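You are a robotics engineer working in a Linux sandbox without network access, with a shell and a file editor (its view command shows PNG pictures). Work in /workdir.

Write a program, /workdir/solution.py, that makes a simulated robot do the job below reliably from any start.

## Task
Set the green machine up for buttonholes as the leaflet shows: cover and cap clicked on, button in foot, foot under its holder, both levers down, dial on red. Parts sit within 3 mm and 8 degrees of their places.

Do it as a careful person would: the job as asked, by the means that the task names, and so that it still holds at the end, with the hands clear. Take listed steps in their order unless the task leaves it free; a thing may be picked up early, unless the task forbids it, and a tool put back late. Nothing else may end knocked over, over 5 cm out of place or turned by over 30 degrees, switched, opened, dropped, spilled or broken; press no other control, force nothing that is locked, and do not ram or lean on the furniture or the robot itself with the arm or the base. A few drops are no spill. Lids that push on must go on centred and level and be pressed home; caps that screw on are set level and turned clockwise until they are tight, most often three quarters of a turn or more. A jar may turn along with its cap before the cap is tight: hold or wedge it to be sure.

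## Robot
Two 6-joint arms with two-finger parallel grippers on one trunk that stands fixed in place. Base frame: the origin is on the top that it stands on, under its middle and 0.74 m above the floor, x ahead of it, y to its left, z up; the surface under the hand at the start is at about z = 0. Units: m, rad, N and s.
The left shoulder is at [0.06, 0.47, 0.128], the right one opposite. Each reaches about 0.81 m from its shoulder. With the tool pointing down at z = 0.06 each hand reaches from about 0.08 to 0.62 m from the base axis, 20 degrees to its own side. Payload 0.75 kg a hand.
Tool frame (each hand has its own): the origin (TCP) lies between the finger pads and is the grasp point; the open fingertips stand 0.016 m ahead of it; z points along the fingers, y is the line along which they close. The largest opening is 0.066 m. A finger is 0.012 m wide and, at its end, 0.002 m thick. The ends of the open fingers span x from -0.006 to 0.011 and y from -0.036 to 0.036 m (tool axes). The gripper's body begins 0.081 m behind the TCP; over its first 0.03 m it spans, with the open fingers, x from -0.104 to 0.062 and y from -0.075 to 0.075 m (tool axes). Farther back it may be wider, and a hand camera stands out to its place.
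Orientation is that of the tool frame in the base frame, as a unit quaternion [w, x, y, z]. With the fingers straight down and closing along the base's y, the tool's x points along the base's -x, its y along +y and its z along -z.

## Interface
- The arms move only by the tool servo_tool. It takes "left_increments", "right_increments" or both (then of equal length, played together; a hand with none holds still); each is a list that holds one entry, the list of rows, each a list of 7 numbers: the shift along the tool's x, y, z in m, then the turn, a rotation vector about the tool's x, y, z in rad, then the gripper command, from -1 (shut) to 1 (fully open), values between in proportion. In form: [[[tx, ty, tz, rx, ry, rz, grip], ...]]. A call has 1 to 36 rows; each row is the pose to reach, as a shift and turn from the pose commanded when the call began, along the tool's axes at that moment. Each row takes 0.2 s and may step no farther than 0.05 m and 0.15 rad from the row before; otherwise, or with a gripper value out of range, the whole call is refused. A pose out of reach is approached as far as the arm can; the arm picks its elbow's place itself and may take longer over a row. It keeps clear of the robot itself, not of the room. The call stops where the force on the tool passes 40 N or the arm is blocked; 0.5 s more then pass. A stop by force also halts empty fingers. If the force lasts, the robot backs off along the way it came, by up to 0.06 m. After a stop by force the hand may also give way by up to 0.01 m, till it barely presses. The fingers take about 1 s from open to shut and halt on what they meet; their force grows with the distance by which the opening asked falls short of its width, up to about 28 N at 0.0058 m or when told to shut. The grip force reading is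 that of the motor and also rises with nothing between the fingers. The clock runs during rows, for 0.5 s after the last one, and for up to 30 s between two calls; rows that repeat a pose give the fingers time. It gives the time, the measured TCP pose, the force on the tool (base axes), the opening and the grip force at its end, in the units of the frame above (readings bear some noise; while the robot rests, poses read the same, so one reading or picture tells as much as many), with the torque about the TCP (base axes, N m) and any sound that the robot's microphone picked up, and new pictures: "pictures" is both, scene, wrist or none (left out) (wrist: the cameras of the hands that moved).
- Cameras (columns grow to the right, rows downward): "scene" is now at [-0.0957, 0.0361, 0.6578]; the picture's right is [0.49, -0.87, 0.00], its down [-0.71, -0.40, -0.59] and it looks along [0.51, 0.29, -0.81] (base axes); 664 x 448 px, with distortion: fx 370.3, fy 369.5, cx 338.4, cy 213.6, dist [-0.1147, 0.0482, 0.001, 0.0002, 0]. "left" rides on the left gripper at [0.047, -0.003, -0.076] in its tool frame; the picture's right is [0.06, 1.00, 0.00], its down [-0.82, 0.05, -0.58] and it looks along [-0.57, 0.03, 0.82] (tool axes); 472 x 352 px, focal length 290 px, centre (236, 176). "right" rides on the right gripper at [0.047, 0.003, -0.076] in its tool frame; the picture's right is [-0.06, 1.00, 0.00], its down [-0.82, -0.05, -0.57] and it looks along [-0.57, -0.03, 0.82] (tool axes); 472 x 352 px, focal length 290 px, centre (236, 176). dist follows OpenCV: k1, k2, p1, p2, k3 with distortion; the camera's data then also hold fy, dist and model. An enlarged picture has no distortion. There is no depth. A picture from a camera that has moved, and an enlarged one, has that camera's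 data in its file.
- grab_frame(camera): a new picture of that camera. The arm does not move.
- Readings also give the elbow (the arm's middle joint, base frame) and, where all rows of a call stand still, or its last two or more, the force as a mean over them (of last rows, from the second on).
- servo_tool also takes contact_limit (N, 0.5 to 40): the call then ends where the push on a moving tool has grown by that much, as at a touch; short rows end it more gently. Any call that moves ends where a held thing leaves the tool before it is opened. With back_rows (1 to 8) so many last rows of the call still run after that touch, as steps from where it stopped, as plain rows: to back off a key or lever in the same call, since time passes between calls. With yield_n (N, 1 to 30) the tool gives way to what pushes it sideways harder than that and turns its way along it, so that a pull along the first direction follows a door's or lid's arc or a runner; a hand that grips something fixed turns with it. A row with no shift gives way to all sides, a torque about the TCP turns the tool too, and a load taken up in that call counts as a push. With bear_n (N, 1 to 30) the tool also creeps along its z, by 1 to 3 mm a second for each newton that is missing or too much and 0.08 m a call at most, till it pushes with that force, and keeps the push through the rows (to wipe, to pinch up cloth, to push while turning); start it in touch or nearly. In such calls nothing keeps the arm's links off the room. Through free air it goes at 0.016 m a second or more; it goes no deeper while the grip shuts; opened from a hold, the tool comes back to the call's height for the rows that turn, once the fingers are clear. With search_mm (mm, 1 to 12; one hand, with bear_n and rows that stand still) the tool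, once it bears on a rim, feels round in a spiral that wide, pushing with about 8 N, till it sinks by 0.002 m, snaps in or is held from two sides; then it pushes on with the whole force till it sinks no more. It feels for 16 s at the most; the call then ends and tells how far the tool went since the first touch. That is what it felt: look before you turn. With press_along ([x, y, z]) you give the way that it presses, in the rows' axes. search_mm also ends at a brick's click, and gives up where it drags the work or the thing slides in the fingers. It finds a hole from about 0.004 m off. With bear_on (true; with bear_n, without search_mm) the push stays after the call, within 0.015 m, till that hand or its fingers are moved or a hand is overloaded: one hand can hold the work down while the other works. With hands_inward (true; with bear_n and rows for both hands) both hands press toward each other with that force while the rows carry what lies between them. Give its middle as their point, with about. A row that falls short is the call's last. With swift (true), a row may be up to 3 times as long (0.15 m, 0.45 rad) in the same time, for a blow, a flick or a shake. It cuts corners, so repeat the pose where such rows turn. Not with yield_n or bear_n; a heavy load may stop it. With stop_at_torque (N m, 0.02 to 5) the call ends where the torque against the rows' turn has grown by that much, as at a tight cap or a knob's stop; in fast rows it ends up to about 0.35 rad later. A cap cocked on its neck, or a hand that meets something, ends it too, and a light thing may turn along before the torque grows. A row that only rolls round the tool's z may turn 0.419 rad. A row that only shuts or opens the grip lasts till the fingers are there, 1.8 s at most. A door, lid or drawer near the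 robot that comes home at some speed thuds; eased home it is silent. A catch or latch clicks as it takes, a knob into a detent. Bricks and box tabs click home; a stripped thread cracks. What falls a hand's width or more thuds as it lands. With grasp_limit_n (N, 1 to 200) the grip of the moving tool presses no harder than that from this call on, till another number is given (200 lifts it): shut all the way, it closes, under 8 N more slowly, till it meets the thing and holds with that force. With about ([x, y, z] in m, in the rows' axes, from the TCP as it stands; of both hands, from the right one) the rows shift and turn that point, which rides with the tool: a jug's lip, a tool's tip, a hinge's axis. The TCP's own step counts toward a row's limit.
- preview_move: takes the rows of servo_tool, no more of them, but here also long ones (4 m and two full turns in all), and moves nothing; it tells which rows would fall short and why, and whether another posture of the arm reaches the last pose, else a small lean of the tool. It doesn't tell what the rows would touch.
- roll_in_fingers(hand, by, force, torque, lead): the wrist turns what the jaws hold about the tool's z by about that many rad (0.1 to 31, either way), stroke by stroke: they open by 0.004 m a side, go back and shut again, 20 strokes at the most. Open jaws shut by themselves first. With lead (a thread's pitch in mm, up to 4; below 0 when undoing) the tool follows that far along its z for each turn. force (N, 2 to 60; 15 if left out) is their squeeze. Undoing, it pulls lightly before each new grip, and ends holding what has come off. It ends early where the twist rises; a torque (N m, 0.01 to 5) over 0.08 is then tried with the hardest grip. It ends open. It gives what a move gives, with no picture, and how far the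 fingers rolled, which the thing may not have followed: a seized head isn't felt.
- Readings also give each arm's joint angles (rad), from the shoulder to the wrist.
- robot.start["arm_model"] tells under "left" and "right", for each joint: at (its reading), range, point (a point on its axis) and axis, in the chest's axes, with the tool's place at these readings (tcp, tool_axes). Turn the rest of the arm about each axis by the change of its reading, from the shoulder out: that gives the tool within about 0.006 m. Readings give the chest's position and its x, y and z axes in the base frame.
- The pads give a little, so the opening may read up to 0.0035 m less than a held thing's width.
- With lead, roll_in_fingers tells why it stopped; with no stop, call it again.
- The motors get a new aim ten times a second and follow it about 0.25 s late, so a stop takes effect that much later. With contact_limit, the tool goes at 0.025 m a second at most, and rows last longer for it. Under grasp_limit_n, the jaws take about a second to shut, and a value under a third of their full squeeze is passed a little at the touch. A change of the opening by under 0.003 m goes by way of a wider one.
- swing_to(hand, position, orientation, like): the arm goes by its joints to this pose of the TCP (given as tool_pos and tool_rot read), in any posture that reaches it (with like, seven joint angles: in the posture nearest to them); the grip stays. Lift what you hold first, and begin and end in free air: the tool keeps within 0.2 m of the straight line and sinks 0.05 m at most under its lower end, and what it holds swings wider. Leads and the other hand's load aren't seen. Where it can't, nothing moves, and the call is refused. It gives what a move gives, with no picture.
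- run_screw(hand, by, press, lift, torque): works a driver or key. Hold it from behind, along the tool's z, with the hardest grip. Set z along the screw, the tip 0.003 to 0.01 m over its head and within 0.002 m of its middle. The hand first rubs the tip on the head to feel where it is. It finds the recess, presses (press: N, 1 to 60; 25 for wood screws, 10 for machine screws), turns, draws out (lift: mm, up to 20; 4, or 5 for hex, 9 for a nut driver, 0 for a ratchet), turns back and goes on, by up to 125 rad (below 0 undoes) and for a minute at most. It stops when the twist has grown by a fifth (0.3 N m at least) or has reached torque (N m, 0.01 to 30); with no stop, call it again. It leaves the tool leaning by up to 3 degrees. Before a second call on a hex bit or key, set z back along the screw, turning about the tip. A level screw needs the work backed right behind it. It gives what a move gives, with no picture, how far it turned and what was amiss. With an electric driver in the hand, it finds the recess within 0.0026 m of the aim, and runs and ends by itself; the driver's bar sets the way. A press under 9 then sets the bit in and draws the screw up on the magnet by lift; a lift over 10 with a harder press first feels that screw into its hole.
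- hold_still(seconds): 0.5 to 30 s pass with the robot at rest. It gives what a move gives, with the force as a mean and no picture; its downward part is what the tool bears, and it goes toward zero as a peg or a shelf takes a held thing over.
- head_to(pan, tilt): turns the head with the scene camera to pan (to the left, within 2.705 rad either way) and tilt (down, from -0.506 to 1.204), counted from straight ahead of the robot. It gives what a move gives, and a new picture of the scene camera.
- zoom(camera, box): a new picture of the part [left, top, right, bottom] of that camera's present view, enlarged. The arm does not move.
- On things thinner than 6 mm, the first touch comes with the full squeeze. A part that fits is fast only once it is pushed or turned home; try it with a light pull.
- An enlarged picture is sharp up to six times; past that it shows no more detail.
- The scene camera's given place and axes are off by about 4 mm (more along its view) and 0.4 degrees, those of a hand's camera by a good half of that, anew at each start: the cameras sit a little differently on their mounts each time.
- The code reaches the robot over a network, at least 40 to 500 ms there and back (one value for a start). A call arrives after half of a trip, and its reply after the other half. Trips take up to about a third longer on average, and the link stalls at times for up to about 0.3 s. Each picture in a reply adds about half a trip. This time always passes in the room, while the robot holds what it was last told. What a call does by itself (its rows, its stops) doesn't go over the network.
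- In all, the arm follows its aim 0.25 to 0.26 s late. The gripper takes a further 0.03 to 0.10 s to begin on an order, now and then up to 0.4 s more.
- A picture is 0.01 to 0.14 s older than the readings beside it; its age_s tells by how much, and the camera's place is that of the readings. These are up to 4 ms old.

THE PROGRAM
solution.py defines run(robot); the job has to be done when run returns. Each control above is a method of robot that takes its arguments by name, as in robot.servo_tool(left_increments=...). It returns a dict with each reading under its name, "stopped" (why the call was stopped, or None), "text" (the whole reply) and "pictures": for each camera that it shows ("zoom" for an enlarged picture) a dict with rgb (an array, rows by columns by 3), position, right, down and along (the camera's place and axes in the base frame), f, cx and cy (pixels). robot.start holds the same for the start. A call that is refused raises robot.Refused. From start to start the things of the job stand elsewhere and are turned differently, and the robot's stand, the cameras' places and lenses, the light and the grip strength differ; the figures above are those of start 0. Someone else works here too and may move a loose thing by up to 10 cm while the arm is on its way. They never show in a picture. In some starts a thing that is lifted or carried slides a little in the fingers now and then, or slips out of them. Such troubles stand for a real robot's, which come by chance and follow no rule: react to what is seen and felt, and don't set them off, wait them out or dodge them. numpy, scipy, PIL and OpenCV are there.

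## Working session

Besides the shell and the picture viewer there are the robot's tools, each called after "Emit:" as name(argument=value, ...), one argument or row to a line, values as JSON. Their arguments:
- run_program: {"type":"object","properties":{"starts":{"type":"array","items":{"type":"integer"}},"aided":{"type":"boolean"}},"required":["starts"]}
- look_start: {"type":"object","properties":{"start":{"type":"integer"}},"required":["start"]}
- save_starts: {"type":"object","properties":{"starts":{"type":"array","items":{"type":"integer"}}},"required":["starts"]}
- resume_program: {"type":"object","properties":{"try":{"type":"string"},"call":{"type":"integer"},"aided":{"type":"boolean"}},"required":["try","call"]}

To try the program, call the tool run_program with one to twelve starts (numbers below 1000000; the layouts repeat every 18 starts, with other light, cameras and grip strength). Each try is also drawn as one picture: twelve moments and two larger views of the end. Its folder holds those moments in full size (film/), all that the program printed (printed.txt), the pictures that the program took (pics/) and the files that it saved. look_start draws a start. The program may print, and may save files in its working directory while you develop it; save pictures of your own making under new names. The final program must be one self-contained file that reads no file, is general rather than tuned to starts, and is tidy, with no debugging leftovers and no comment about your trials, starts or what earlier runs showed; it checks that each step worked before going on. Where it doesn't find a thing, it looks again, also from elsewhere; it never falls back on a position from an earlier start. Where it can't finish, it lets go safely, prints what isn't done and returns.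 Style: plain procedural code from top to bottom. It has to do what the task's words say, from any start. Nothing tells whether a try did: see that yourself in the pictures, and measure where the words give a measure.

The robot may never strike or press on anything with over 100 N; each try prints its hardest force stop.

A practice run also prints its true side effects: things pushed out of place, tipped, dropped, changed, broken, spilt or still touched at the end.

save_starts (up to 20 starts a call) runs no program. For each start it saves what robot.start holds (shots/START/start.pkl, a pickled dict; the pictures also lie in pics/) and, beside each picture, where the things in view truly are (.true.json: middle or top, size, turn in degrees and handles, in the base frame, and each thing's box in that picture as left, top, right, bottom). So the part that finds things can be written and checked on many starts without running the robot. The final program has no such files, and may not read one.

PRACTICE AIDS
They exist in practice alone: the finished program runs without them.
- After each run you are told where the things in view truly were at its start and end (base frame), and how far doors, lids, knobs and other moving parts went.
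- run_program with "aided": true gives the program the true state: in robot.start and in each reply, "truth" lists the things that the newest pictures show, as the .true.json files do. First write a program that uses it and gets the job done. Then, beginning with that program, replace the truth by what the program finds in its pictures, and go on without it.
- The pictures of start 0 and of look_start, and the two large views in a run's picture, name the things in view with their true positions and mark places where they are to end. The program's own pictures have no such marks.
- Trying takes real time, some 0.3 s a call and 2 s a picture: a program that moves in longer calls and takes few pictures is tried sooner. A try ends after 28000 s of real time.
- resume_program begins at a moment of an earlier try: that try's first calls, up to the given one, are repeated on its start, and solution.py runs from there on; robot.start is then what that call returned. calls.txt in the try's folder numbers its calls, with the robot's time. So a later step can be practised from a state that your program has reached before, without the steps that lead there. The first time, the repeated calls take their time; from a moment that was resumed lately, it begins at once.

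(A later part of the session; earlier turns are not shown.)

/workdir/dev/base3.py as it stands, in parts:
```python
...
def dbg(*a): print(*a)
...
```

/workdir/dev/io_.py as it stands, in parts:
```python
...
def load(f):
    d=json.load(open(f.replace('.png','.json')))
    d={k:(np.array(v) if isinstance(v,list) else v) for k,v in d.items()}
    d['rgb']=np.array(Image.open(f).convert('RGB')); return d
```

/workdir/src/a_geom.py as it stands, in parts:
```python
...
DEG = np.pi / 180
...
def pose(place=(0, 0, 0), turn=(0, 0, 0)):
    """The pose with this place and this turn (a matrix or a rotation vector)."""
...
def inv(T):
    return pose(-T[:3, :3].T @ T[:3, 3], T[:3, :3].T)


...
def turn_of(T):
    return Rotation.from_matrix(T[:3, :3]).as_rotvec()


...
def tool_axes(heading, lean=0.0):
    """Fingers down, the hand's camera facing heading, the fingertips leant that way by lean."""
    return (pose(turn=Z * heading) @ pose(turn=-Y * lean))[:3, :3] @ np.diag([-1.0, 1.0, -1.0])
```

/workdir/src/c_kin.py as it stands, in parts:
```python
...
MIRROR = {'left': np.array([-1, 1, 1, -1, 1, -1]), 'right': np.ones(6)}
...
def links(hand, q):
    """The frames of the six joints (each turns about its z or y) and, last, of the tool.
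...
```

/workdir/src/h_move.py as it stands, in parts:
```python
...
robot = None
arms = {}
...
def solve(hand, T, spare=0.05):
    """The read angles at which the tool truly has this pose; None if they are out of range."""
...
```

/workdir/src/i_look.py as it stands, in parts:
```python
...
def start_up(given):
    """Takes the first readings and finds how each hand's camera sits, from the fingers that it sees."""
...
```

```bash
cd /workdir; cat runs/016_start0/printed.txt | cut -c1-220; echo ======; cat runs/016_start1/printed.txt | cut -c1-220
```

```text
found [] [296.8  37.8   0. ] [ 0.   0.  -0.5]
  #0 sight machine 0.65 tool [-4.2  0.1  3.8] 2.1 
  #1 sight machine 0.86 tool [ 1.1  3.2 -3.5] 3.5 
  #2 sight machine 0.84 tool [-1.2  0.8 -1.8] 0.2 
  #3 sight machine 0.93 tool [-8.9 -0.2 -3.6] 3.1 
  #4 sight machine 0.80 tool [1.1 2.  0.8] 1.8 
== cam
  #5 sight cam 0.77 tool [ 0.3 -0.2 -0. ] 0.1 at [248.5 118.5   0. ] 8 truth [256. 112.] z0 yaw8 tilt0
  #6 sight cam 0.73 tool [-0. -0.  0.] 0.0 at [248.5 118.6   0. ] 8 truth [256. 112.] z0 yaw8 tilt0
  #7 feel 0.71 gap 34.4 d [-0.3 -0.1 -0. ] [ 0.  -0.2 -0.1] at [248.5 119.5  28. ] yaw8 tilt0.2 truth [256. 113.] z28 yaw8 tilt0
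  #8 feel 0.65 gap 34.4 d [ 0.2  0.2 -0.1] [-0.3 -0.2  0.5] at [287.3 -33.  263. ] yaw-2 tilt0.9 truth [295. -39.] z263 yaw-2 tilt1
  #8 sight machine 0.75 tool [-0.3 -0.   0.6] 0.2 
  #9 feel 0.70 gap 34.4 d [ 0.1 -0.1 -0.2] [ 0.  -0.1  0. ] at [341.4 -61.  254.3] yaw-1 tilt0.3 truth [349. -66.] z253 yaw-1 tilt1
  #9 sight machine 0.76 tool [-0.5 -0.2 -0.6] 0.2 
  over [-0.5  2.7 16.4] [-0.3 -0.4  0.2] lag [ -4.1  13.1 -20.6   6.3  18.5   3.5]
  down [-0.3 -1.   0.3] [0.6 0.  0. ] lag [ -5.  -18.3  -2.3   5.3   2.2  -2.5]
  home [-0.3 -1.1  0.6] [-0.5 -0.1 -0.3] lag [ -4.1  13.5 -21.5   2.1  12.4   9.2]
  #10 feel 0.74 gap 34.4 d [ 0.1  0.  -0.2] [ 0.  -0.3  0. ] at [340.8 -59.8 237.6] yaw-1 tilt0.4 truth [349. -65.] z237 yaw0 tilt1
  #10 sight machine 0.75 tool [0.4 0.2 0.3] 0.1 
  seen [-0.  -0.9  1.1] [-0.4  0.2 -0.3] lag [ -4.1  13.5 -21.5   2.1  12.4   9.2]
  #11 sight machine 0.67 tool [-0.3  0.4  0.5] 0.1 
  end truth [349. -65.] z237 yaw0 tilt0 seat [341.1 -58.8 236.8]
== spindle
  #12 sight spindle 0.72 tool [ 0.  -0.2 -0.7] 0.1 at [232.  240.4   0. ] 0 truth [238. 234.] z0 yaw270 tilt0
  #13 sight spindle 0.77 tool [-0.1  0.1 -0.4] 0.0 at [231.9 240.7   0. ] 0 truth [238. 234.] z0 yaw270 tilt0
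  #14 feel 0.83 gap 24.6 d [0.4 0.  0.5] [-0.   0.5 -0. ] at [230.3 242.3  27.8] yaw0 tilt0.1 truth [236. 236.] z29 yaw270 tilt0
  #15 feel 0.86 gap 24.6 d [ 0.1 -0.  -0. ] [0. 0. 0.] at [188.8 -29.4  27. ] yaw0 tilt0.4 truth [196. -36.] z27 yaw270 tilt1
  stood [ 0.2 -1.3  0.2] [ 0.4  0.2 -0.4] lag [  1.7 -10.3  -6.    9.5   3.6   1.1]
  #16 sight spindle 0.86 tool [ 0.6 -0.2  0.2] 0.2 at [189.9 -31.    0. ] -0 truth [197. -37.] z0 yaw269 tilt0
TROUBLE no free way for the left arm
== felt
TROUBLE no free way for the left arm
== reel
  #17 sight reel 0.77 tool [-0.2 -0.8  1.6] 0.2 at [345.4 498.8   0. ] 0 truth [350. 494.] z0 yaw147 tilt0
  #18 sight reel 0.75 tool [ 0.  -0.1  0.1] 0.0 at [345.5 498.9   0. ] 0 truth [350. 494.] z0 yaw147 tilt0
  #19 feel 0.68 gap 28.8 d [ 0.1 -0.   0.4] [ 0. -0.  0.] at [343.1 498.1  29.9] yaw-0 tilt0.4 truth [348. 494.] z29 yaw147 tilt1
  #20 feel 0.65 gap 28.8 d [-0.1  0.   0. ] [-0.  -0.1 -0. ] at [134.4 -30.2  28.1] yaw0 tilt1.0 truth [142. -36.] z26 yaw148 tilt1
  stood [0.5 1.9 2.1] [ 0.7 -0.1 -0.1] lag [  1.6 -12.6   0.7   8.9   2.2   4. ]
  #21 sight reel 0.81 tool [-0.  -0.1 -0.8] 0.1 at [130.4 -28.1   0. ] -0 truth [139. -34.] z0 yaw148 tilt0
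  #22 sight reel 0.86 tool [0.8 0.8 2.9] 0.0 at [130.  -27.7   0. ] -0 truth [139. -34.] z0 yaw148 tilt0
  #23 sight reel 0.88 tool [0.1 0.2 1.2] 0.1 at [130.  -27.3   0. ] -0 truth [139. -34.] z0 yaw148 tilt0
  #24 feel 0.79 gap 28.8 d [-0.2  0.  -0.3] [0.  0.1 0. ] at [129.5 -25.5  31.3] yaw-0 tilt0.2 truth [139. -32.] z31 yaw148 tilt0
  #25 feel 0.84 gap 28.8 d [ 0.1 -0.  -0.1] [0. 0. 0.] at [ 306.2 -170.7  332.4] yaw135 tilt0.5 truth [ 315. -177.] z333 yaw-77 tilt0
  #25 sight machine 0.75 tool [ 0.3  0.3 -1.4] 0.4 
  #26 feel 0.81 gap 28.8 d [ 0. -0.  0.] [0. 0. 0.] at [ 340.9 -154.2  319.6] yaw134 tilt0.6 truth [ 350. -162.] z321 yaw-77 tilt1
  #26 sight machine 0.69 tool [ 0.1 -0.5 -0.7] 0.1 
  over [-1.7 -2.1 70.1] [-0.3 -0.4  0.1] lag [  9.1   6.7   2.3 -13.1  -1.    1.6]
  down [ 2.4  2.4 55.8] [ 1.5 -0.2  0.2] lag [  6.3 -15.6   5.3 -10.   -3.8  -0.7]
  home [-3.9  4.  -4.1] [ 0.1 -0.3  0.6] lag [ 3.4 11.2 -0.1 -2.4 -0.7 -2.6]
  #27 feel 0.81 gap 28.8 d [ 0. -0.  0.] [0.  0.1 0. ] at [ 338.2 -148.7  244.5] yaw135 tilt0.3 truth [ 347. -155.] z247 yaw-76 tilt1
  #27 sight machine 0.89 tool [-0.2 -0.4  0.1] 0.0 
  seen [-4.   3.6 -3.9] [ 0.1 -0.3  0.7] lag [ 3.4 11.2 -0.1 -2.4 -0.7 -2.6]
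  #28 sight machine 0.50 tool [-0.   0.3  0.3] 0.2 
  end truth [ 347. -155.] z236 yaw-75 tilt0 seat [ 342.  -152.7  248.6]
== cap
  #29 sight cap 0.80 tool [ 2.7 -0.5 -0.9] 0.3 at [163.9 212.2   0. ] 0 truth [171. 206.] z0 yaw119 tilt0
  #30 sight cap 0.80 tool [ 0.1 -0.  -0.3] 0.0 at [163.7 211.9   0. ] 0 truth [171. 206.] z0 yaw119 tilt0
  #31 feel 0.83 gap 14.9 d [ 0.7 -0.1  0.1] [ 0.  -0.1  0. ] at [163.8 211.6  32.7] yaw-0 tilt0.4 truth [171. 206.] z33 yaw119 tilt0
  #32 feel 0.64 gap 14.9 d [-0.  -0.1 -0. ] [ 0.  -0.1  0. ] at [ 304.7 -170.4  334.6] yaw-30 tilt0.2 truth [ 312. -176.] z336 yaw89 tilt0
  #32 sight machine 0.53 tool [-0.5  0.9  1.2] 0.4 
  #33 feel 0.71 gap 14.9 d [0.  0.1 0.1] [-0. -0. -0.] at [ 341.7 -153.1  319. ] yaw-30 tilt0.2 truth [ 350. -160.] z319 yaw88 tilt0
  #33 sight machine 0.77 tool [ 0.3  0.1 -0.6] 0.0 
  over [-1.1 -1.9 13.8] [-0.5  0.3  0.1] lag [ 7.4  9.1 -1.4 -9.5  8.4 -0.3]
  down [3.1 1.9 4. ] [-1.5  0.4  0. ] lag [  4.4 -19.    1.2  -9.5  -0.7   0.2]
  home [-2.8  1.8 -4. ] [-0.1  0.   0.3] lag [ 6.6 10.6 -4.1 -9.3  7.6  3.6]
  #34 feel 0.76 gap 14.9 d [-0. -0.  0.] [0. 0. 0.] at [ 339.2 -150.9  298.5] yaw-30 tilt0.1 truth [ 347. -158.] z299 yaw88 tilt0
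  #34 sight machine 0.63 tool [-0.1 -0.2 -0.3] 0.0 
  seen [-2.9  1.6 -4.4] [-0.1  0.   0.3] lag [ 6.6 10.6 -4.1 -9.3  7.6  3.6]
  press 0.006 [ 0.6 -0.2 -9.4] [-0.1 -0.1 -0.2] lag [ 11.1 -15.9   2.3 -14.5   0.4   9.3]
  press 0.012 [ -0.1  -1.1 -13.1] [ 0.1 -0.  -0.1] lag [  9.3   6.6   0.6 -10.4   3.1   4.4]
  press 0.018 [  1.8   0.5 -13.3] [ 1.  -0.7  0.2] lag [ -0.9 -24.6  -8.6 -16.9  -4.2  -1.3]
  press 0.026 [  2.9   0.7 -13.6] [ 2.3 -0.7  0.1] lag [  9.4 -34.8 -18.2 -18.7  -8.1   0.7]
  #35 feel 0.68 gap 14.9 d [-2.  -0.  -1.3] [-0.  -9.8 -0. ] at [ 342.9 -153.1  289. ] yaw-31 tilt7.5 truth [ 353. -159.] z290 yaw88 tilt1
  #35 sight machine 0.58 tool [-0.2  0.1  0.1] 0.1 
  #36 sight machine 0.67 tool [-0.   0.1 -0. ] 0.0 
  end truth [ 335. -176.] z327 yaw88 tilt16 seat [ 342.  -152.7  302.6]
======
found [] [297.3  35.4   0. ] [ 0.   0.  -0.1]
  #0 sight machine 0.53 tool [-6.   5.9 -7.4] 1.8 
  #1 sight machine 0.87 tool [-0.2  1.3  7.9] 2.7 
  #2 sight machine 0.83 tool [-0.6  1.2 -2.5] 0.5 
  #3 sight machine 0.84 tool [-2.8  9.4 -3.1] 1.3 
  #4 sight machine 0.58 tool [-2.5 -1.4  2. ] 2.1 
  #5 sight machine 0.80 tool [-6.9 -1.7  2.5] 1.8 
== cam
  #6 sight cam 0.82 tool [-0.4 -0.6 -0.8] 0.2 at [296.3 257.    0. ] 134 truth [302. 254.] z0 yaw133 tilt0
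  #7 sight cam 0.79 tool [-0.1 -0.1  0. ] 0.0 at [296.3 257.1   0. ] 133 truth [302. 254.] z0 yaw133 tilt0
  #8 feel 0.81 gap 34.8 d [-0.2  0.  -0.6] [-0.2 -0.   0. ] at [296.1 256.   30. ] yaw133 tilt0.3 truth [302. 252.] z30 yaw133 tilt0
  #9 feel 0.76 gap 34.8 d [ 0.1 -0.  -0.3] [-0.5 -0.6  0.4] at [326.9  -7.7 264.4] yaw-1 tilt1.2 truth [335. -10.] z264 yaw0 tilt1
  #9 sight machine 0.71 tool [ 1.2  2.3 -0. ] 0.3 
  #10 feel 0.77 gap 34.8 d [-0.  0. -0.] [-0.2 -0.2  0.1] at [344.9 -60.5 249.5] yaw0 tilt0.2 truth [352. -65.] z249 yaw1 tilt1
  #10 sight machine 0.67 tool [ 0.5 -0.2 -0.3] 0.0 
  over [-0.5  0.8 11.7] [ 0.2 -0.1 -0.3] lag [ 1.9 10.8 -4.   1.4  0.7  0.4]
  down [ 1.  -0.1  5.1] [ 0.8 -0.2 -0.2] lag [  0.5 -19.9  -0.6   9.4  -4.1  -0.2]
  home [0.1 0.1 0.6] [-0.2 -0.  -0. ] lag [ -3.2  10.9 -15.3  10.5   9.2  -0.2]
  #11 feel 0.79 gap 34.8 d [ 0.   0.  -0.2] [-0.  -0.4  0. ] at [342.3 -60.6 237.6] yaw-0 tilt0.2 truth [349. -65.] z237 yaw1 tilt1
  #11 sight machine 0.60 tool [-0.1 -0.1  0.3] 0.0 
  seen [0.  0.1 1.1] [ 0.2  0.1 -0. ] lag [ -3.2  10.9 -15.3  10.5   9.2  -0.2]
  #12 sight machine 0.61 tool [-0.3 -0.4  0.5] 0.1 
  end truth [349. -64.] z237 yaw3 tilt0 seat [342.2 -60.8 236.8]
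== spindle
TROUBLE the left arm fell short of its goal
== felt
TROUBLE the left arm fell short of its goal
== reel
TROUBLE the left arm fell short of its goal
== cap
    ! stops so far: 1, the hardest at 50 N | stopped in row 3 (left hand): the force on the tool passed its limit at 50 N (the readings are from after the stop); the commanded pose is now the measured one
TROUBLE the left arm met something on its way
```

```bash
cd /workdir; cat dev/vw.py dev/pl.py dev/why.py dev/fake.py dev/tr.py; cat mk.sh
```

```text
# python vw.py RUN cols scale n1 n2 ... : hand pictures with the models as estimated afterwards
from dv import *
def entries(run):
    out={}
    for e in pickle.load(open(f'/workdir/runs/{run}/log.pkl','rb')):
        if e['kind']=='pic': out[e['n']]=e
    return out
def restore(e,after=True):
    h=e['hand']; arms.clear(); arms[h]=dict(e.get('arm2',e['arm']) if after else e['arm']); things.clear(); things.update(e.get('things2',e['things']) if after else e['things'])
    return h,hand_view(h,{**e['pic'],'rgb':cv2.imdecode(e['png'],1)})
def drawn(e,k=1,plain=False):
    h,v=restore(e); a=arms[h]
    items=[(SHAPES[n],T) for n,T in things.items() if n not in ('stands','others','leaflet',a['load'])]
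    if a['load']: items=[(SHAPES[a['load']],part_pose(h))]+items
    im=overlay(v,[] if plain else items,k); cv2.putText(im,f"#{e['n']}",(3,16),0,.6,(255,255,0),2); return im
if __name__=='__main__':
    cols,k=int(sys.argv[1]),float(sys.argv[2]); ims=[]
    for a in sys.argv[3:]:
        if '_' in a: E=entries(a)
        else: ims.append(drawn(E[int(a.rstrip('p'))],k,a.endswith('p')))
    sheet(ims,cols)
from tiles import *
import time,json
class R: pass
def setup(s):
    things.clear(); things['stands']=np.eye(4)
    for h in OTHER: arms[h]={'off':np.zeros(8),'q':PARKED.copy(),'load':None,'gap':.066}
    T={t['name']:t for t in json.load(open(f'/workdir/shots/{s}/pics/000_scene.true.json'))['things']}
    things['machine']=things['others']=machine_true(s)
    things.update({n:things['machine']@control_pose(n,0) for n in ('lifter','trip','dial')})
    for n in NAMES:
        P=true_pose(n,T)
        if P is not None: things[n]=P
    if 'leaflet' in things: things['leaflet']=things['leaflet']@LEAFLET_SLANT
    if s==15: things['spindle']=pose([.526,.04,0])
if __name__=='__main__':
  import tiles,dv
  for s in map(int,sys.argv[1:]):
    setup(s); out=[]; t0=time.time()
    for n in ['basket','bobbin','cover','cam','spindle','felt','reel','cap','foot','button']:
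        if n in things:
          try:
            then=fitting_grips(n); p=plan_pick(n,then)
            txt=f"{n}[{len(placings(n))}]"+('X' if p is None else f"{p['hand'][0]}{p['grip'][2]}"+('' if p['grip'][3]==GRIPS[n][0] else '*'))
            if p and not p['fits']:
                S=stand_for(n,p['hand'],inv(p['grasp'])@things[n],p['width'],then); txt+=f">({S[0,3]:.2f},{S[1,3]:.2f},{np.degrees(yaw_of(S)):.0f})"
          except Trouble as e: txt=f'{n}:noroom'
          out.append(txt)
        things[n]=seat_of(n)
    print(s,' '.join(out),f'{time.time()-t0:.0f}s',flush=True)
from pl import *
def why(hand,poses,gap,but=()):
    out=(1,)
    for k,T in enumerate(poses):
        q=solve(hand,T,0.1)
        if q is None or q[2]<.5: return (-.099,'ik',k,joints_for(hand,T))
        balls=np.vstack([BODY,finger_balls(gap)]); need=np.r_[np.clip(0.14*(0.01-balls[:,2]),0,0.01),0.01]
        for n,P in things.items():
            if n in but: continue
            r=room_at(hand,q,balls,[(SHAPES[n],P)],-0.007)-need; i=r.argmin()
            out=min(out,(r[i],n,k,tuple((balls[i,:3]*1000).round().tolist()) if i<len(balls) else 'arm'))
    return out
if __name__=='__main__':
  for s in (0,3,9,11,16,6):
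    setup(s)
    for n in GRIPS:
        if n!='button': things[n]=seat_of(n)
    print('start',s,show(inv(things['machine'])@things['leaflet']))
    for lean in (-55,-45,-35,-25,-15,15,25,35,45):
        row=[]
        for heading in range(60,150,10):
            T=seat_of('button')@tip_pose(GRIPS['button'][0],heading if lean<0 else heading-180,lean)
            w=why('left',[shifted(T,np.array(b)*MM) for b in ((0,0,3.5),(0,15,28))],0.024,['button','foot'])
            row.append(f'{w[0]*1000:4.0f}{w[1][:2]}')
        print(lean,' '.join(row))
  gap=.024
  for side in (-1,1):
    for hand,heading in (('left',-8),('right',8)):
        hold=pose(np.array([2,-40,10.2])*MM,facing(90*side-8,heading,3))@pose(-TIP-Y*side*-gap/2)
        P=[things['machine']@control_pose('lifter',s)@hold for s in (0,.5,1)]
        print(side,hand,why(hand,P,gap,['lifter']),P[0][:3,:3].round(1).tolist(),(P[0][:3,3]*1000).round())
# dry run with a kinematic stand-in robot, to catch plain errors
import pickle,sys,numpy as np,time
ns={}; exec(compile(open('/workdir/solution.py').read(),'solution.py','exec'),ns); globals().update({k:v for k,v in ns.items() if not k.startswith('__')})
class Fake:
    class Refused(Exception): pass
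    def __init__(s,n):
        s.start=pickle.load(open(f'/workdir/shots/{n}/start.pkl','rb')); s.r=dict(s.start); s.e=pickle.load(open(f'/workdir/runs/009_start{n}/log.pkl','rb'))[0]; s.k=0; s.rows=0
        s.T={h:links(h,np.delete(s.r[h+'_joint angles'],2)*MIRROR[h])[-1] for h in OTHER}
    def head_to(s,**k): s.k=0; return {**s.r,'pictures':{'scene':s.e['pics'][0]}}
    def zoom(s,**k): s.k+=1; return {'pictures':{'zoom':s.e['pics'][[5,1,2,3,4][(s.k-1)%5]]}}
    def grab_frame(s,camera): return s.r
    def servo_tool(s,**k):
        for h in OTHER:
            if h+'_increments' in k:
                rows=k[h+'_increments'][0]; assert 1<=len(rows)<=36; P=np.eye(4); s.rows+=len(rows)+2.5
                for r in rows:
                    Q=pose(r[:3],r[3:6]); d,a=gap_between(P,Q); assert d<=.05 and a<=.15,(d,a); P=Q
                s.T[h]=s.T[h]@P; q=joints_for(h,s.T[h]); s.r[h+'_joint angles']=np.insert(q*MIRROR[h],2,0); s.r[h+'_tool_pos']=s.T[h][:3,3]; s.r[h+'_tool_rot']=np.roll(Rotation.from_matrix(s.T[h][:3,:3]).as_quat(),1); s.r['text']='t: 0'; s.r[h+'_finger_gap']=(rows[-1][6]+1)*.033
        return s.r
ns['sight']=lambda *a,**k:1.0; ns['feel']=lambda *a:1.0
_sg=ns['set_gap']
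def sg(h,g,**k):
    _sg(h,g,**k)
    if g==0: ns['arms'][h]['gap']=CUR[0]
CUR=[0]; _tk=ns['take']
def tk(n,*a): CUR[0]=ns['GRIPS'][n][1]*.001; return _tk(n,*a)
ns['set_gap']=sg; ns['take']=tk; ns['report']=lambda *a:0; ns['read_control']=lambda h,n: 1.0 if ns['gap_between'](ns['things'][n],ns['things']['machine']@ns['control_pose'](n,1))==(0,0) or np.allclose(ns['things'][n],ns['things']['machine']@ns['control_pose'](n,1)) else 0.0
f=Fake(int(sys.argv[1])); t=time.time(); ns['done']=lambda:0; run(f); print('cpu',time.time()-t,'robot s',f.rows*.2)
from tiles import *
for s in range(18):
    import glob
    T={}
    for f in glob.glob(f'/workdir/shots/{s}/pics/*.true.json'):
        d=json.load(open(f))
        for t in (d if isinstance(d,list) else d.get('things',d.get('truth',[]))): T[t['name']]=t
    print(s,' '.join(f"{n[:4]}({T[NAMES[n]]['centre'][0]*1000:.0f},{T[NAMES[n]]['centre'][1]*1000:.0f},{wrap((T[NAMES[n]]['yaw']+90)*DEG)/DEG:.0f})" if NAMES[n] in T else n+':-' for n in NAMES if n not in('felt','button')), [k for k in T if k not in NAMES.values() and 'moves' not in T[k]])
cat src/[a-y]_*.py dev/base3.py ${1:-dev/t.py} > solution.py
```

```bash
cd /workdir/dev; cat > an8.py <<'E'
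import pickle,sys,numpy as np
np.set_printoptions(suppress=True,precision=2,linewidth=220)
L=pickle.load(open(f'/workdir/runs/{sys.argv[1]}/log.pkl','rb'))
a,b=int(sys.argv[2]),int(sys.argv[3])
n=-1
for e in L:
    if e['kind']=='pic': n=e['n']; 
    if a<=n<=b:
        if e['kind']=='pic': print('pic',n,e['hand'])
        else:
            print(e['hand'],len(e['aims']),'q0',e['q0'],'aim',e['aims'][-1],'q',e['q'],e['stopped'])
            if len(sys.argv)>4: print(e['aims']); print(e['text'])
E
python an8.py 016_start1 11 13; python an8.py 016_start1 12 13 v | head -120; python an8.py 016_start0 15 17
```

```text
pic 11 left
left 1 q0 [-1.03  0.47  0.93 -0.14  1.13 -2.91] aim [-1.03  0.44  0.94 -0.15  1.12 -2.91] q [-1.03  0.47  0.94 -0.14  1.12 -2.91] None
left 9 q0 [-1.03  0.47  0.94 -0.14  1.12 -2.91] aim [-1.02  0.35  0.96 -0.15  1.19 -2.91] q [-1.02  0.38  0.94 -0.14  1.2  -2.91] None
pic 12 left
left 27 q0 [-1.02  0.38  0.94 -0.14  1.2  -2.91] aim [-0.8  -0.57  2.63 -0.13  0.91 -2.52] q [-0.53 -0.37  2.51  0.07  1.27 -2.3 ] None
left 11 q0 [-0.53 -0.37  2.51  0.07  1.27 -2.3 ] aim [-0.3   0.05  2.05 -0.2   0.84 -2.4 ] q [-0.25  0.3   1.91  0.18  1.09 -2.5 ] None
left 15 q0 [-0.25  0.3   1.91  0.18  1.09 -2.5 ] aim [-0.73  0.1   1.87 -0.18  0.95 -2.35] q [-0.58  0.34  1.83  0.03  1.17 -2.33] None
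left 21 q0 [-0.58  0.34  1.83  0.03  1.17 -2.33] aim [-0.05 -0.43  1.53 -0.05  1.89 -0.02] q [-0.6   0.35  1.82  0.08  1.2  -2.31] stopped in row 3 (left hand): the force on the tool passed its limit at 50 N (the readings are from after the stop); the commanded pose is now the measured one
pic 12 left
left 27 q0 [-1.02  0.38  0.94 -0.14  1.2  -2.91] aim [-0.8  -0.57  2.63 -0.13  0.91 -2.52] q [-0.53 -0.37  2.51  0.07  1.27 -2.3 ] None
[[-1.    0.31  1.01 -0.16  1.18 -2.88]
 [-0.98  0.23  1.09 -0.17  1.15 -2.84]
 [-0.95  0.12  1.22 -0.18  1.11 -2.77]
 [-0.92  0.01  1.34 -0.19  1.07 -2.71]
 [-0.9  -0.1   1.46 -0.2   1.02 -2.64]
 [-0.87 -0.21  1.59 -0.21  0.98 -2.58]
 [-0.84 -0.32  1.71 -0.22  0.94 -2.51]
 [-0.81 -0.42  1.83 -0.23  0.91 -2.45]
 [-0.78 -0.39  1.89 -0.19  0.94 -2.44]
 [-0.76 -0.39  1.95 -0.17  0.98 -2.43]
 [-0.73 -0.39  2.01 -0.14  1.01 -2.41]
 [-0.71 -0.39  2.07 -0.11  1.04 -2.4 ]
 [-0.68 -0.38  2.13 -0.09  1.08 -2.38]
 [-0.66 -0.38  2.19 -0.06  1.11 -2.37]
 [-0.63 -0.38  2.26 -0.04  1.14 -2.36]
 [-0.61 -0.37  2.32 -0.01  1.18 -2.34]
 [-0.58 -0.37  2.38  0.02  1.21 -2.33]
 [-0.56 -0.37  2.44  0.04  1.24 -2.31]
 [-0.53 -0.36  2.5   0.07  1.28 -2.3 ]
 [-0.52 -0.38  2.56  0.09  1.3  -2.29]
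 [-0.58 -0.42  2.57  0.04  1.22 -2.34]
 [-0.64 -0.46  2.59 -0.01  1.14 -2.39]
 [-0.69 -0.5   2.6  -0.05  1.06 -2.43]
 [-0.76 -0.54  2.62 -0.1   0.96 -2.49]
 [-0.79 -0.56  2.63 -0.12  0.92 -2.51]
 [-0.8  -0.57  2.63 -0.13  0.91 -2.52]
 [-0.8  -0.57  2.63 -0.13  0.91 -2.52]]
t: 177.1
left_tool_pos: [0.1913, 0.4081, 0.0747]
left_tool_rot: [-0.009, 0.756, -0.639, -0.142]
left_ft_force: [2.2, -2.1, 1.4]
left_torque: [-0.23, -0.14, 0.05]
left_finger_gap: 0.0387
left_grip_force: 0.1
left_joint angles: [0.531, -0.37, 0.0, 2.515, -0.068, 1.274, 2.295]
left_elbow: [0.014, 0.497, 0.4292]
left hand out of reach, approached as far as the arm can: row 21 (row 21: the arm would meet the robot's body; short by 0.019 m and 0.052 rad)
right_tool_pos: [0.2911, -0.469, 0.3667]
right_tool_rot: [0.074, 0.001, 0.997, 0.004]
right_ft_force: [1.2, 1.1, 0.2]
right_torque: [0.01, -0.02, 0.01]
right_finger_gap: 0.066
right_grip_force: 0.0
right_joint angles: [-0.003, -0.41, 0.0, 1.506, 0.009, 1.899, 0.002]
right_elbow: [-0.0052, -0.47, 0.427]
left joints allow a turn about the tool's z of: [0.0, -0.698]
chest position: [-0.0001, -0.0, 0.128]
chest axes: [[1.0, 0.0, 0.0], [0.0, 1.0, 0.0], [0.0, 0.0, 1.0]]
head pan, tilt: [0.45, 0.981]
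left 11 q0 [-0.53 -0.37  2.51  0.07  1.27 -2.3 ] aim [-0.3   0.05  2.05 -0.2   0.84 -2.4 ] q [-0.25  0.3   1.91  0.18  1.09 -2.5 ] None
[[-0.52 -0.36  2.51  0.02  1.22 -2.35]
 [-0.51 -0.34  2.48  0.01  1.2  -2.35]
 [-0.49 -0.3   2.44 -0.02  1.16 -2.36]
 [-0.46 -0.24  2.37 -0.05  1.11 -2.36]
 [-0.42 -0.18  2.31 -0.08  1.05 -2.37]
 [-0.39 -0.12  2.24 -0.11  1.   -2.38]
 [-0.36 -0.06  2.18 -0.14  0.94 -2.39]
 [-0.32  0.01  2.1  -0.18  0.87 -2.4 ]
 [-0.31  0.04  2.07 -0.19  0.85 -2.4 ]
 [-0.3   0.05  2.05 -0.2   0.84 -2.4 ]
 [-0.3   0.05  2.05 -0.2   0.84 -2.4 ]]
t: 182.3
left_tool_pos: [0.414, 0.4111, 0.024]
left_tool_rot: [-0.06, 0.874, -0.474, -0.092]
left_ft_force: [-9.2, 0.8, 11.2]
left_torque: [0.22, 0.03, 0.0]
left_finger_gap: 0.0399
left_grip_force: 0.1
left_joint angles: [0.253, 0.298, 0.0, 1.906, -0.18, 1.093, 2.494]
left_elbow: [0.201, 0.4341, 0.3972]
right_tool_pos: [0.2911, -0.4691, 0.3667]
right_tool_rot: [0.074, 0.001, 0.997, 0.004]
right_ft_force: [-0.1, -0.7, 0.5]
right_torque: [0.02, -0.02, 0.02]
right_finger_gap: 0.066
right_grip_force: 0.0
right_joint angles: [-0.003, -0.41, 0.0, 1.506, 0.009, 1.899, 0.002]
right_elbow: [-0.0052, -0.47, 0.427]
left joints allow a turn about the tool's z of: [5.411, -0.524]
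chest position: [-0.0001, -0.0, 0.128]
chest axes: [[1.0, 0.0, 0.0002], [0.0, 1.0, 0.0002], [-0.0002, -0.0002, 1.0]]
head pan, tilt: [0.45, 0.981]
left 15 q0 [-0.25  0.3   1.91  0.18  1.09 -2.5 ] aim [-0.73  0.1   1.87 -0.18  0.95 -2.35] q [-0.58  0.34  1.83  0.03  1.17 -2.33] None
[[-0.3   0.24  1.95  0.13  1.08 -2.44]
 [-0.3   0.22  1.94  0.13  1.12 -2.44]
 [-0.3   0.19  1.92  0.13  1.17 -2.43]
 [-0.3   0.15  1.88  0.12  1.24 -2.42]
 [-0.31  0.12  1.85  0.11  1.31 -2.41]
 [-0.37  0.11  1.85  0.07  1.22 -2.4 ]
 [-0.43  0.11  1.85  0.03  1.18 -2.39]
 [-0.49  0.1   1.85 -0.01  1.14 -2.39]
 [-0.55  0.1   1.85 -0.05  1.1  -2.38]
 [-0.61  0.09  1.85 -0.1   1.06 -2.37]
 [-0.67  0.09  1.85 -0.14  1.02 -2.36]
 [-0.73  0.1   1.86 -0.18  0.98 -2.35]
 [-0.73  0.1   1.87 -0.18  0.96 -2.35]
 [-0.73  0.1   1.87 -0.18  0.95 -2.35]
 [-0.73  0.1   1.87 -0.18  0.95 -2.35]]
t: 188.5
left_tool_pos: [0.3669, 0.275, 0.0251]
left_tool_rot: [-0.004, 0.757, -0.646, -0.101]
left_ft_force: [9.4, 5.4, 35.7]
left_torque: [0.33, -0.68, 0.15]
left_finger_gap: 0.0417
left_grip_force: 0.0
left_joint angles: [0.585, 0.34, 0.0, 1.834, -0.033, 1.169, 2.33]
left_elbow: [0.19, 0.384, 0.3909]
right_tool_pos: [0.291, -0.4691, 0.3667]
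right_tool_rot: [0.074, 0.001, 0.997, 0.004]
right_ft_force: [0.5, 0.3, 0.4]
right_torque: [-0.02, -0.04, 0.0]
right_finger_gap: 0.066
right_grip_force: 0.1
right_joint angles: [-0.003, -0.41, 0.0, 1.506, 0.009, 1.899, 0.002]
right_elbow: [-0.0052, -0.47, 0.427]
left joints allow a turn about the tool's z of: [5.236, -0.698]
chest position: [-0.0001, -0.0, 0.128]
chest axes: [[1.0, 0.0, 0.0005], [0.0, 1.0, 0.0003], [-0.0005, -0.0003, 1.0]]
pic 15 left
left 4 q0 [-1.36  0.57  1.31  0.14  1.17  2.  ] aim [-1.36  0.59  1.35  0.13  1.1   2.  ] q [-1.36  0.6   1.33  0.14  1.12  2.  ] None
left 3 q0 [-1.36  0.6   1.33  0.14  1.12  2.  ] aim [-1.36  0.58  1.36  0.13  1.08  2.  ] q [-1.36  0.6   1.35  0.14  1.09  1.99] None
left 3 q0 [-1.36  0.6   1.35  0.14  1.09  1.99] aim [-1.36  0.57  1.34  0.13  1.1   2.01] q [-1.36  0.6   1.34  0.14  1.1   2.  ] None
left 6 q0 [-1.36  0.6   1.34  0.14  1.1   2.  ] aim [-1.36  0.61  1.34  0.13  1.1   2.01] q [-1.36  0.61  1.33  0.14  1.1   2.01] None
left 1 q0 [-1.36  0.61  1.33  0.14  1.1   2.01] aim [-1.36  0.61  1.34  0.13  1.1   2.01] q [-1.36  0.61  1.34  0.13  1.11  2.01] None
left 9 q0 [-1.36  0.61  1.34  0.13  1.11  2.01] aim [-1.38  0.52  1.29  0.11  1.21  2.03] q [-1.37  0.55  1.29  0.12  1.22  2.02] None
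pic 16 left
left 26 q0 [-1.37  0.55  1.29  0.12  1.22  2.02] aim [-0.04 -0.29  2.32  0.12  0.95  2.25] q [-0.03 -0.27  2.32  0.11  0.94  2.26] None
pic 17 left
left 5 q0 [-0.03 -0.27  2.32  0.11  0.94  2.26] aim [-0.01 -0.19  2.35  0.15  0.83  2.25] q [-0.02 -0.2   2.35  0.13  0.83  2.26] None
```

```bash
cd /workdir; cat > dev/t_prev.py <<'E'
def run(given):
  try:
    start_up(given)
    rng = np.random.default_rng(1)
    hand = 'left'; q0 = arms[hand]['q']; out = []
    while len(out) < 260:
        if len(out) % 4 == 3: p = (rng.uniform(0.03, 0.15), rng.uniform(-0.05, 0.15), rng.uniform(0.02, 0.12))
        else:
            a = rng.uniform(-2.0, 0.6); r = rng.uniform(0.08, 0.2)
            p = (0.06 + r * np.cos(a), 0.47 + r * np.sin(a), rng.uniform(0.02, 0.12))
        T = pose(p, tool_axes(rng.uniform(-np.pi, np.pi), rng.uniform(-45, 30) * DEG))
        q = solve(hand, T)
        if q is None: continue
        qs = [q0 + (q - q0) * s for s in np.linspace(0, 1, 37)[1:] ** 0.7]
        start = inv(links(hand, q0)[-1]); rows = []
        for a in qs:
            step = start @ links(hand, a)[-1]
            rows.append([*step[:3, 3].tolist(), *turn_of(step).tolist(), 0.2])
        try: text = robot.preview_move(left_increments=[rows])['text']
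        except robot.Refused as e: text = 'REFUSED ' + str(e)
        out.append((np.array(qs), text))
        if len(out) < 6: print(text)
    pickle.dump(out, open('prev.pkl', 'wb'))
    r = robot.swing_to(hand='left', position=(links(hand, q0)[-1][:3, 3] + 0.01 * Z).tolist(), orientation=np.roll(Rotation.from_matrix(links(hand, q0)[-1][:3, :3]).as_quat(), 1).tolist(), like=np.insert(q0 * MIRROR[hand], 2, 0).tolist())
    print(r['text']); print(links(hand, q0)[-1][:3, 3] * 1000)
  except Exception: dbg(traceback.format_exc())
E
sh mk.sh dev/t_prev.py
```

```text
(no output)
```

Emit:
run_program(
  starts=[1],
  aided=true,
)

```text
start 1: the program ran to its end; ended at 80 s after 261 calls; force stops 0; side effects: none; picture: runs/017_start1/film.png
truly, at the start (base frame, m): black bobbin basket middle [0.193, 0.361, 0.007], turned 178.0 degrees; plastic bobbin middle [0.31, 0.367, 0.006], turned -82.0 degrees; yellow buttonhole cam middle [0.302, 0.254, 0.008], turned 43.0 degrees; long spool spindle middle [0.18, 0.309, 0.045], turned -79.0 degrees; red felt washer middle [0.41, 0.329, 0.016], turned -81.0 degrees; silk reel middle [0.373, 0.181, 0.027], turned 33.0 degrees; grey sliding foot middle [0.155, 0.071, 0.005], turned 171.0 degrees; coat button middle [0.419, 0.268, 0.017], turned -81.0 degrees; smoked well cover middle [0.258, 0.126, 0.006], turned -71.0 degrees; reel cap middle [0.122, 0.206, 0.008], turned -179.0 degrees; green pattern dial middle [0.285, -0.162, 0.156], turned to -60.0 degrees (shut -60.0, open 60.0); red trip lever middle [0.383, 0.057, 0.132], slid to 0.0 (shut 0.0, open 0.036); spare machine foot holder middle [0.353, 0.032, 0.114], slid to 0.0 (shut 0.0, open 0.009); small parts rest middle [0.41, 0.329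, 0.01], turned -81.0 degrees; buttonhole leaflet middle [0.559, 0.307, 0.133], turned -91.0 degrees; cream lifter lever middle [0.326, -0.038, 0.153], turned to 0.0 degrees (shut 0.0, open 55.0)
truly, at the end (base frame, m): black bobbin basket middle [0.193, 0.361, 0.007], turned 178.0 degrees; plastic bobbin middle [0.31, 0.367, 0.006], turned -82.0 degrees; yellow buttonhole cam middle [0.302, 0.254, 0.008], turned 43.0 degrees; long spool spindle middle [0.18, 0.309, 0.045], turned -79.0 degrees; red felt washer middle [0.41, 0.329, 0.016], turned -81.0 degrees; silk reel middle [0.373, 0.181, 0.027], turned 33.0 degrees; grey sliding foot middle [0.155, 0.071, 0.005], turned 171.0 degrees; coat button middle [0.419, 0.268, 0.017], turned -81.0 degrees; smoked well cover middle [0.258, 0.126, 0.006], turned -71.0 degrees; reel cap middle [0.122, 0.206, 0.008], turned -179.0 degrees; green pattern dial middle [0.285, -0.162, 0.156], turned to -60.0 degrees (shut -60.0, open 60.0); red trip lever middle [0.383, 0.057, 0.132], slid to 0.0 (shut 0.0, open 0.036); spare machine foot holder middle [0.353, 0.032, 0.114], slid to 0.0 (shut 0.0, open 0.009); small parts rest middle [0.41, 0.329, 0.01], turned -81.0 degrees; buttonhole leaflet middle [0.559, 0.307, 0.133], turned -91.0 degrees; cream lifter lever middle [0.326, -0.038, 0.153], turned to 0.0 degrees (shut 0.0, open 55.0)
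truly, parts that move: green pattern dial turns from -60 (shut) to 60 (open) degrees: -60 at the start, -60 to -60 on the way, -60 at the end; red trip lever slides from 0 (shut) to 36 (open) mm: 0 at the start, 0 to 0 on the way, 0 at the end; spare machine foot holder slides from 0 (shut) to 9 (open) mm: 0 at the start, 0 to 0 on the way, 0 at the end; cream lifter lever turns from 0 (shut) to 55 (open) degrees: 0 at the start, 0 to 0 on the way, 0 at the end
left hand would fall short: row 32, 33, 34, 35, 36 (row 32: joint 6 at its end (1 is at the shoulder); short by 0.002 m and 0.733 rad; no clear posture reaches the last pose from here; it does with the tool turned by [-0.105, 0.227, -0.07] rad about the base axes)
every row is in reach
left hand would fall short: row 34, 35, 36 (row 34: the arm would meet the robot's body; short by 0.01 m and 0.052 rad; no clear posture reaches the last pose from here)
every row is in reach
left hand would fall short: row 36 (row 36: the arm would meet the robot's body; short by 0.011 m and 0.052 rad; no clear posture reaches the last pose from here; it does with the tool turned by [0.122, 0.192, -0.122] rad about the base axes)
t: 80.0
left_tool_pos: [0.2841, 0.3072, 0.384]
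left_tool_rot: [-0.009, 0.001, 1.0, 0.009]
left_ft_force: [-8.2, 4.9, -11.0]
left_torque: [-0.09, -0.25, 0.07]
left_finger_gap: 0.066
left_grip_force: 0.0
left_joint angles: [0.63, -0.122, 0.0, 1.168, -0.003, 2.121, 0.627]
left_elbow: [0.078, 0.4569, 0.4329]
right_tool_pos: [0.301, -0.4696, 0.325]
right_tool_rot: [-0.005, 0.001, 1.0, -0.003]
right_ft_force: [0.1, -0.5, 0.1]
right_torque: [-0.01, 0.0, 0.01]
right_finger_gap: 0.066
right_grip_force: 0.1
right_joint angles: [0.003, -0.333, 0.0, 1.587, -0.005, 1.901, 0.003]
right_elbow: [0.0181, -0.4699, 0.4309]
chest position: [-0.0001, -0.0, 0.128]
chest axes: [[1.0, 0.0, 0.0], [0.0, 1.0, 0.0], [0.0, 0.0, 1.0]]
head pan, tilt: [0.476, 1.009]
[283.9 307.5 378. ]
```

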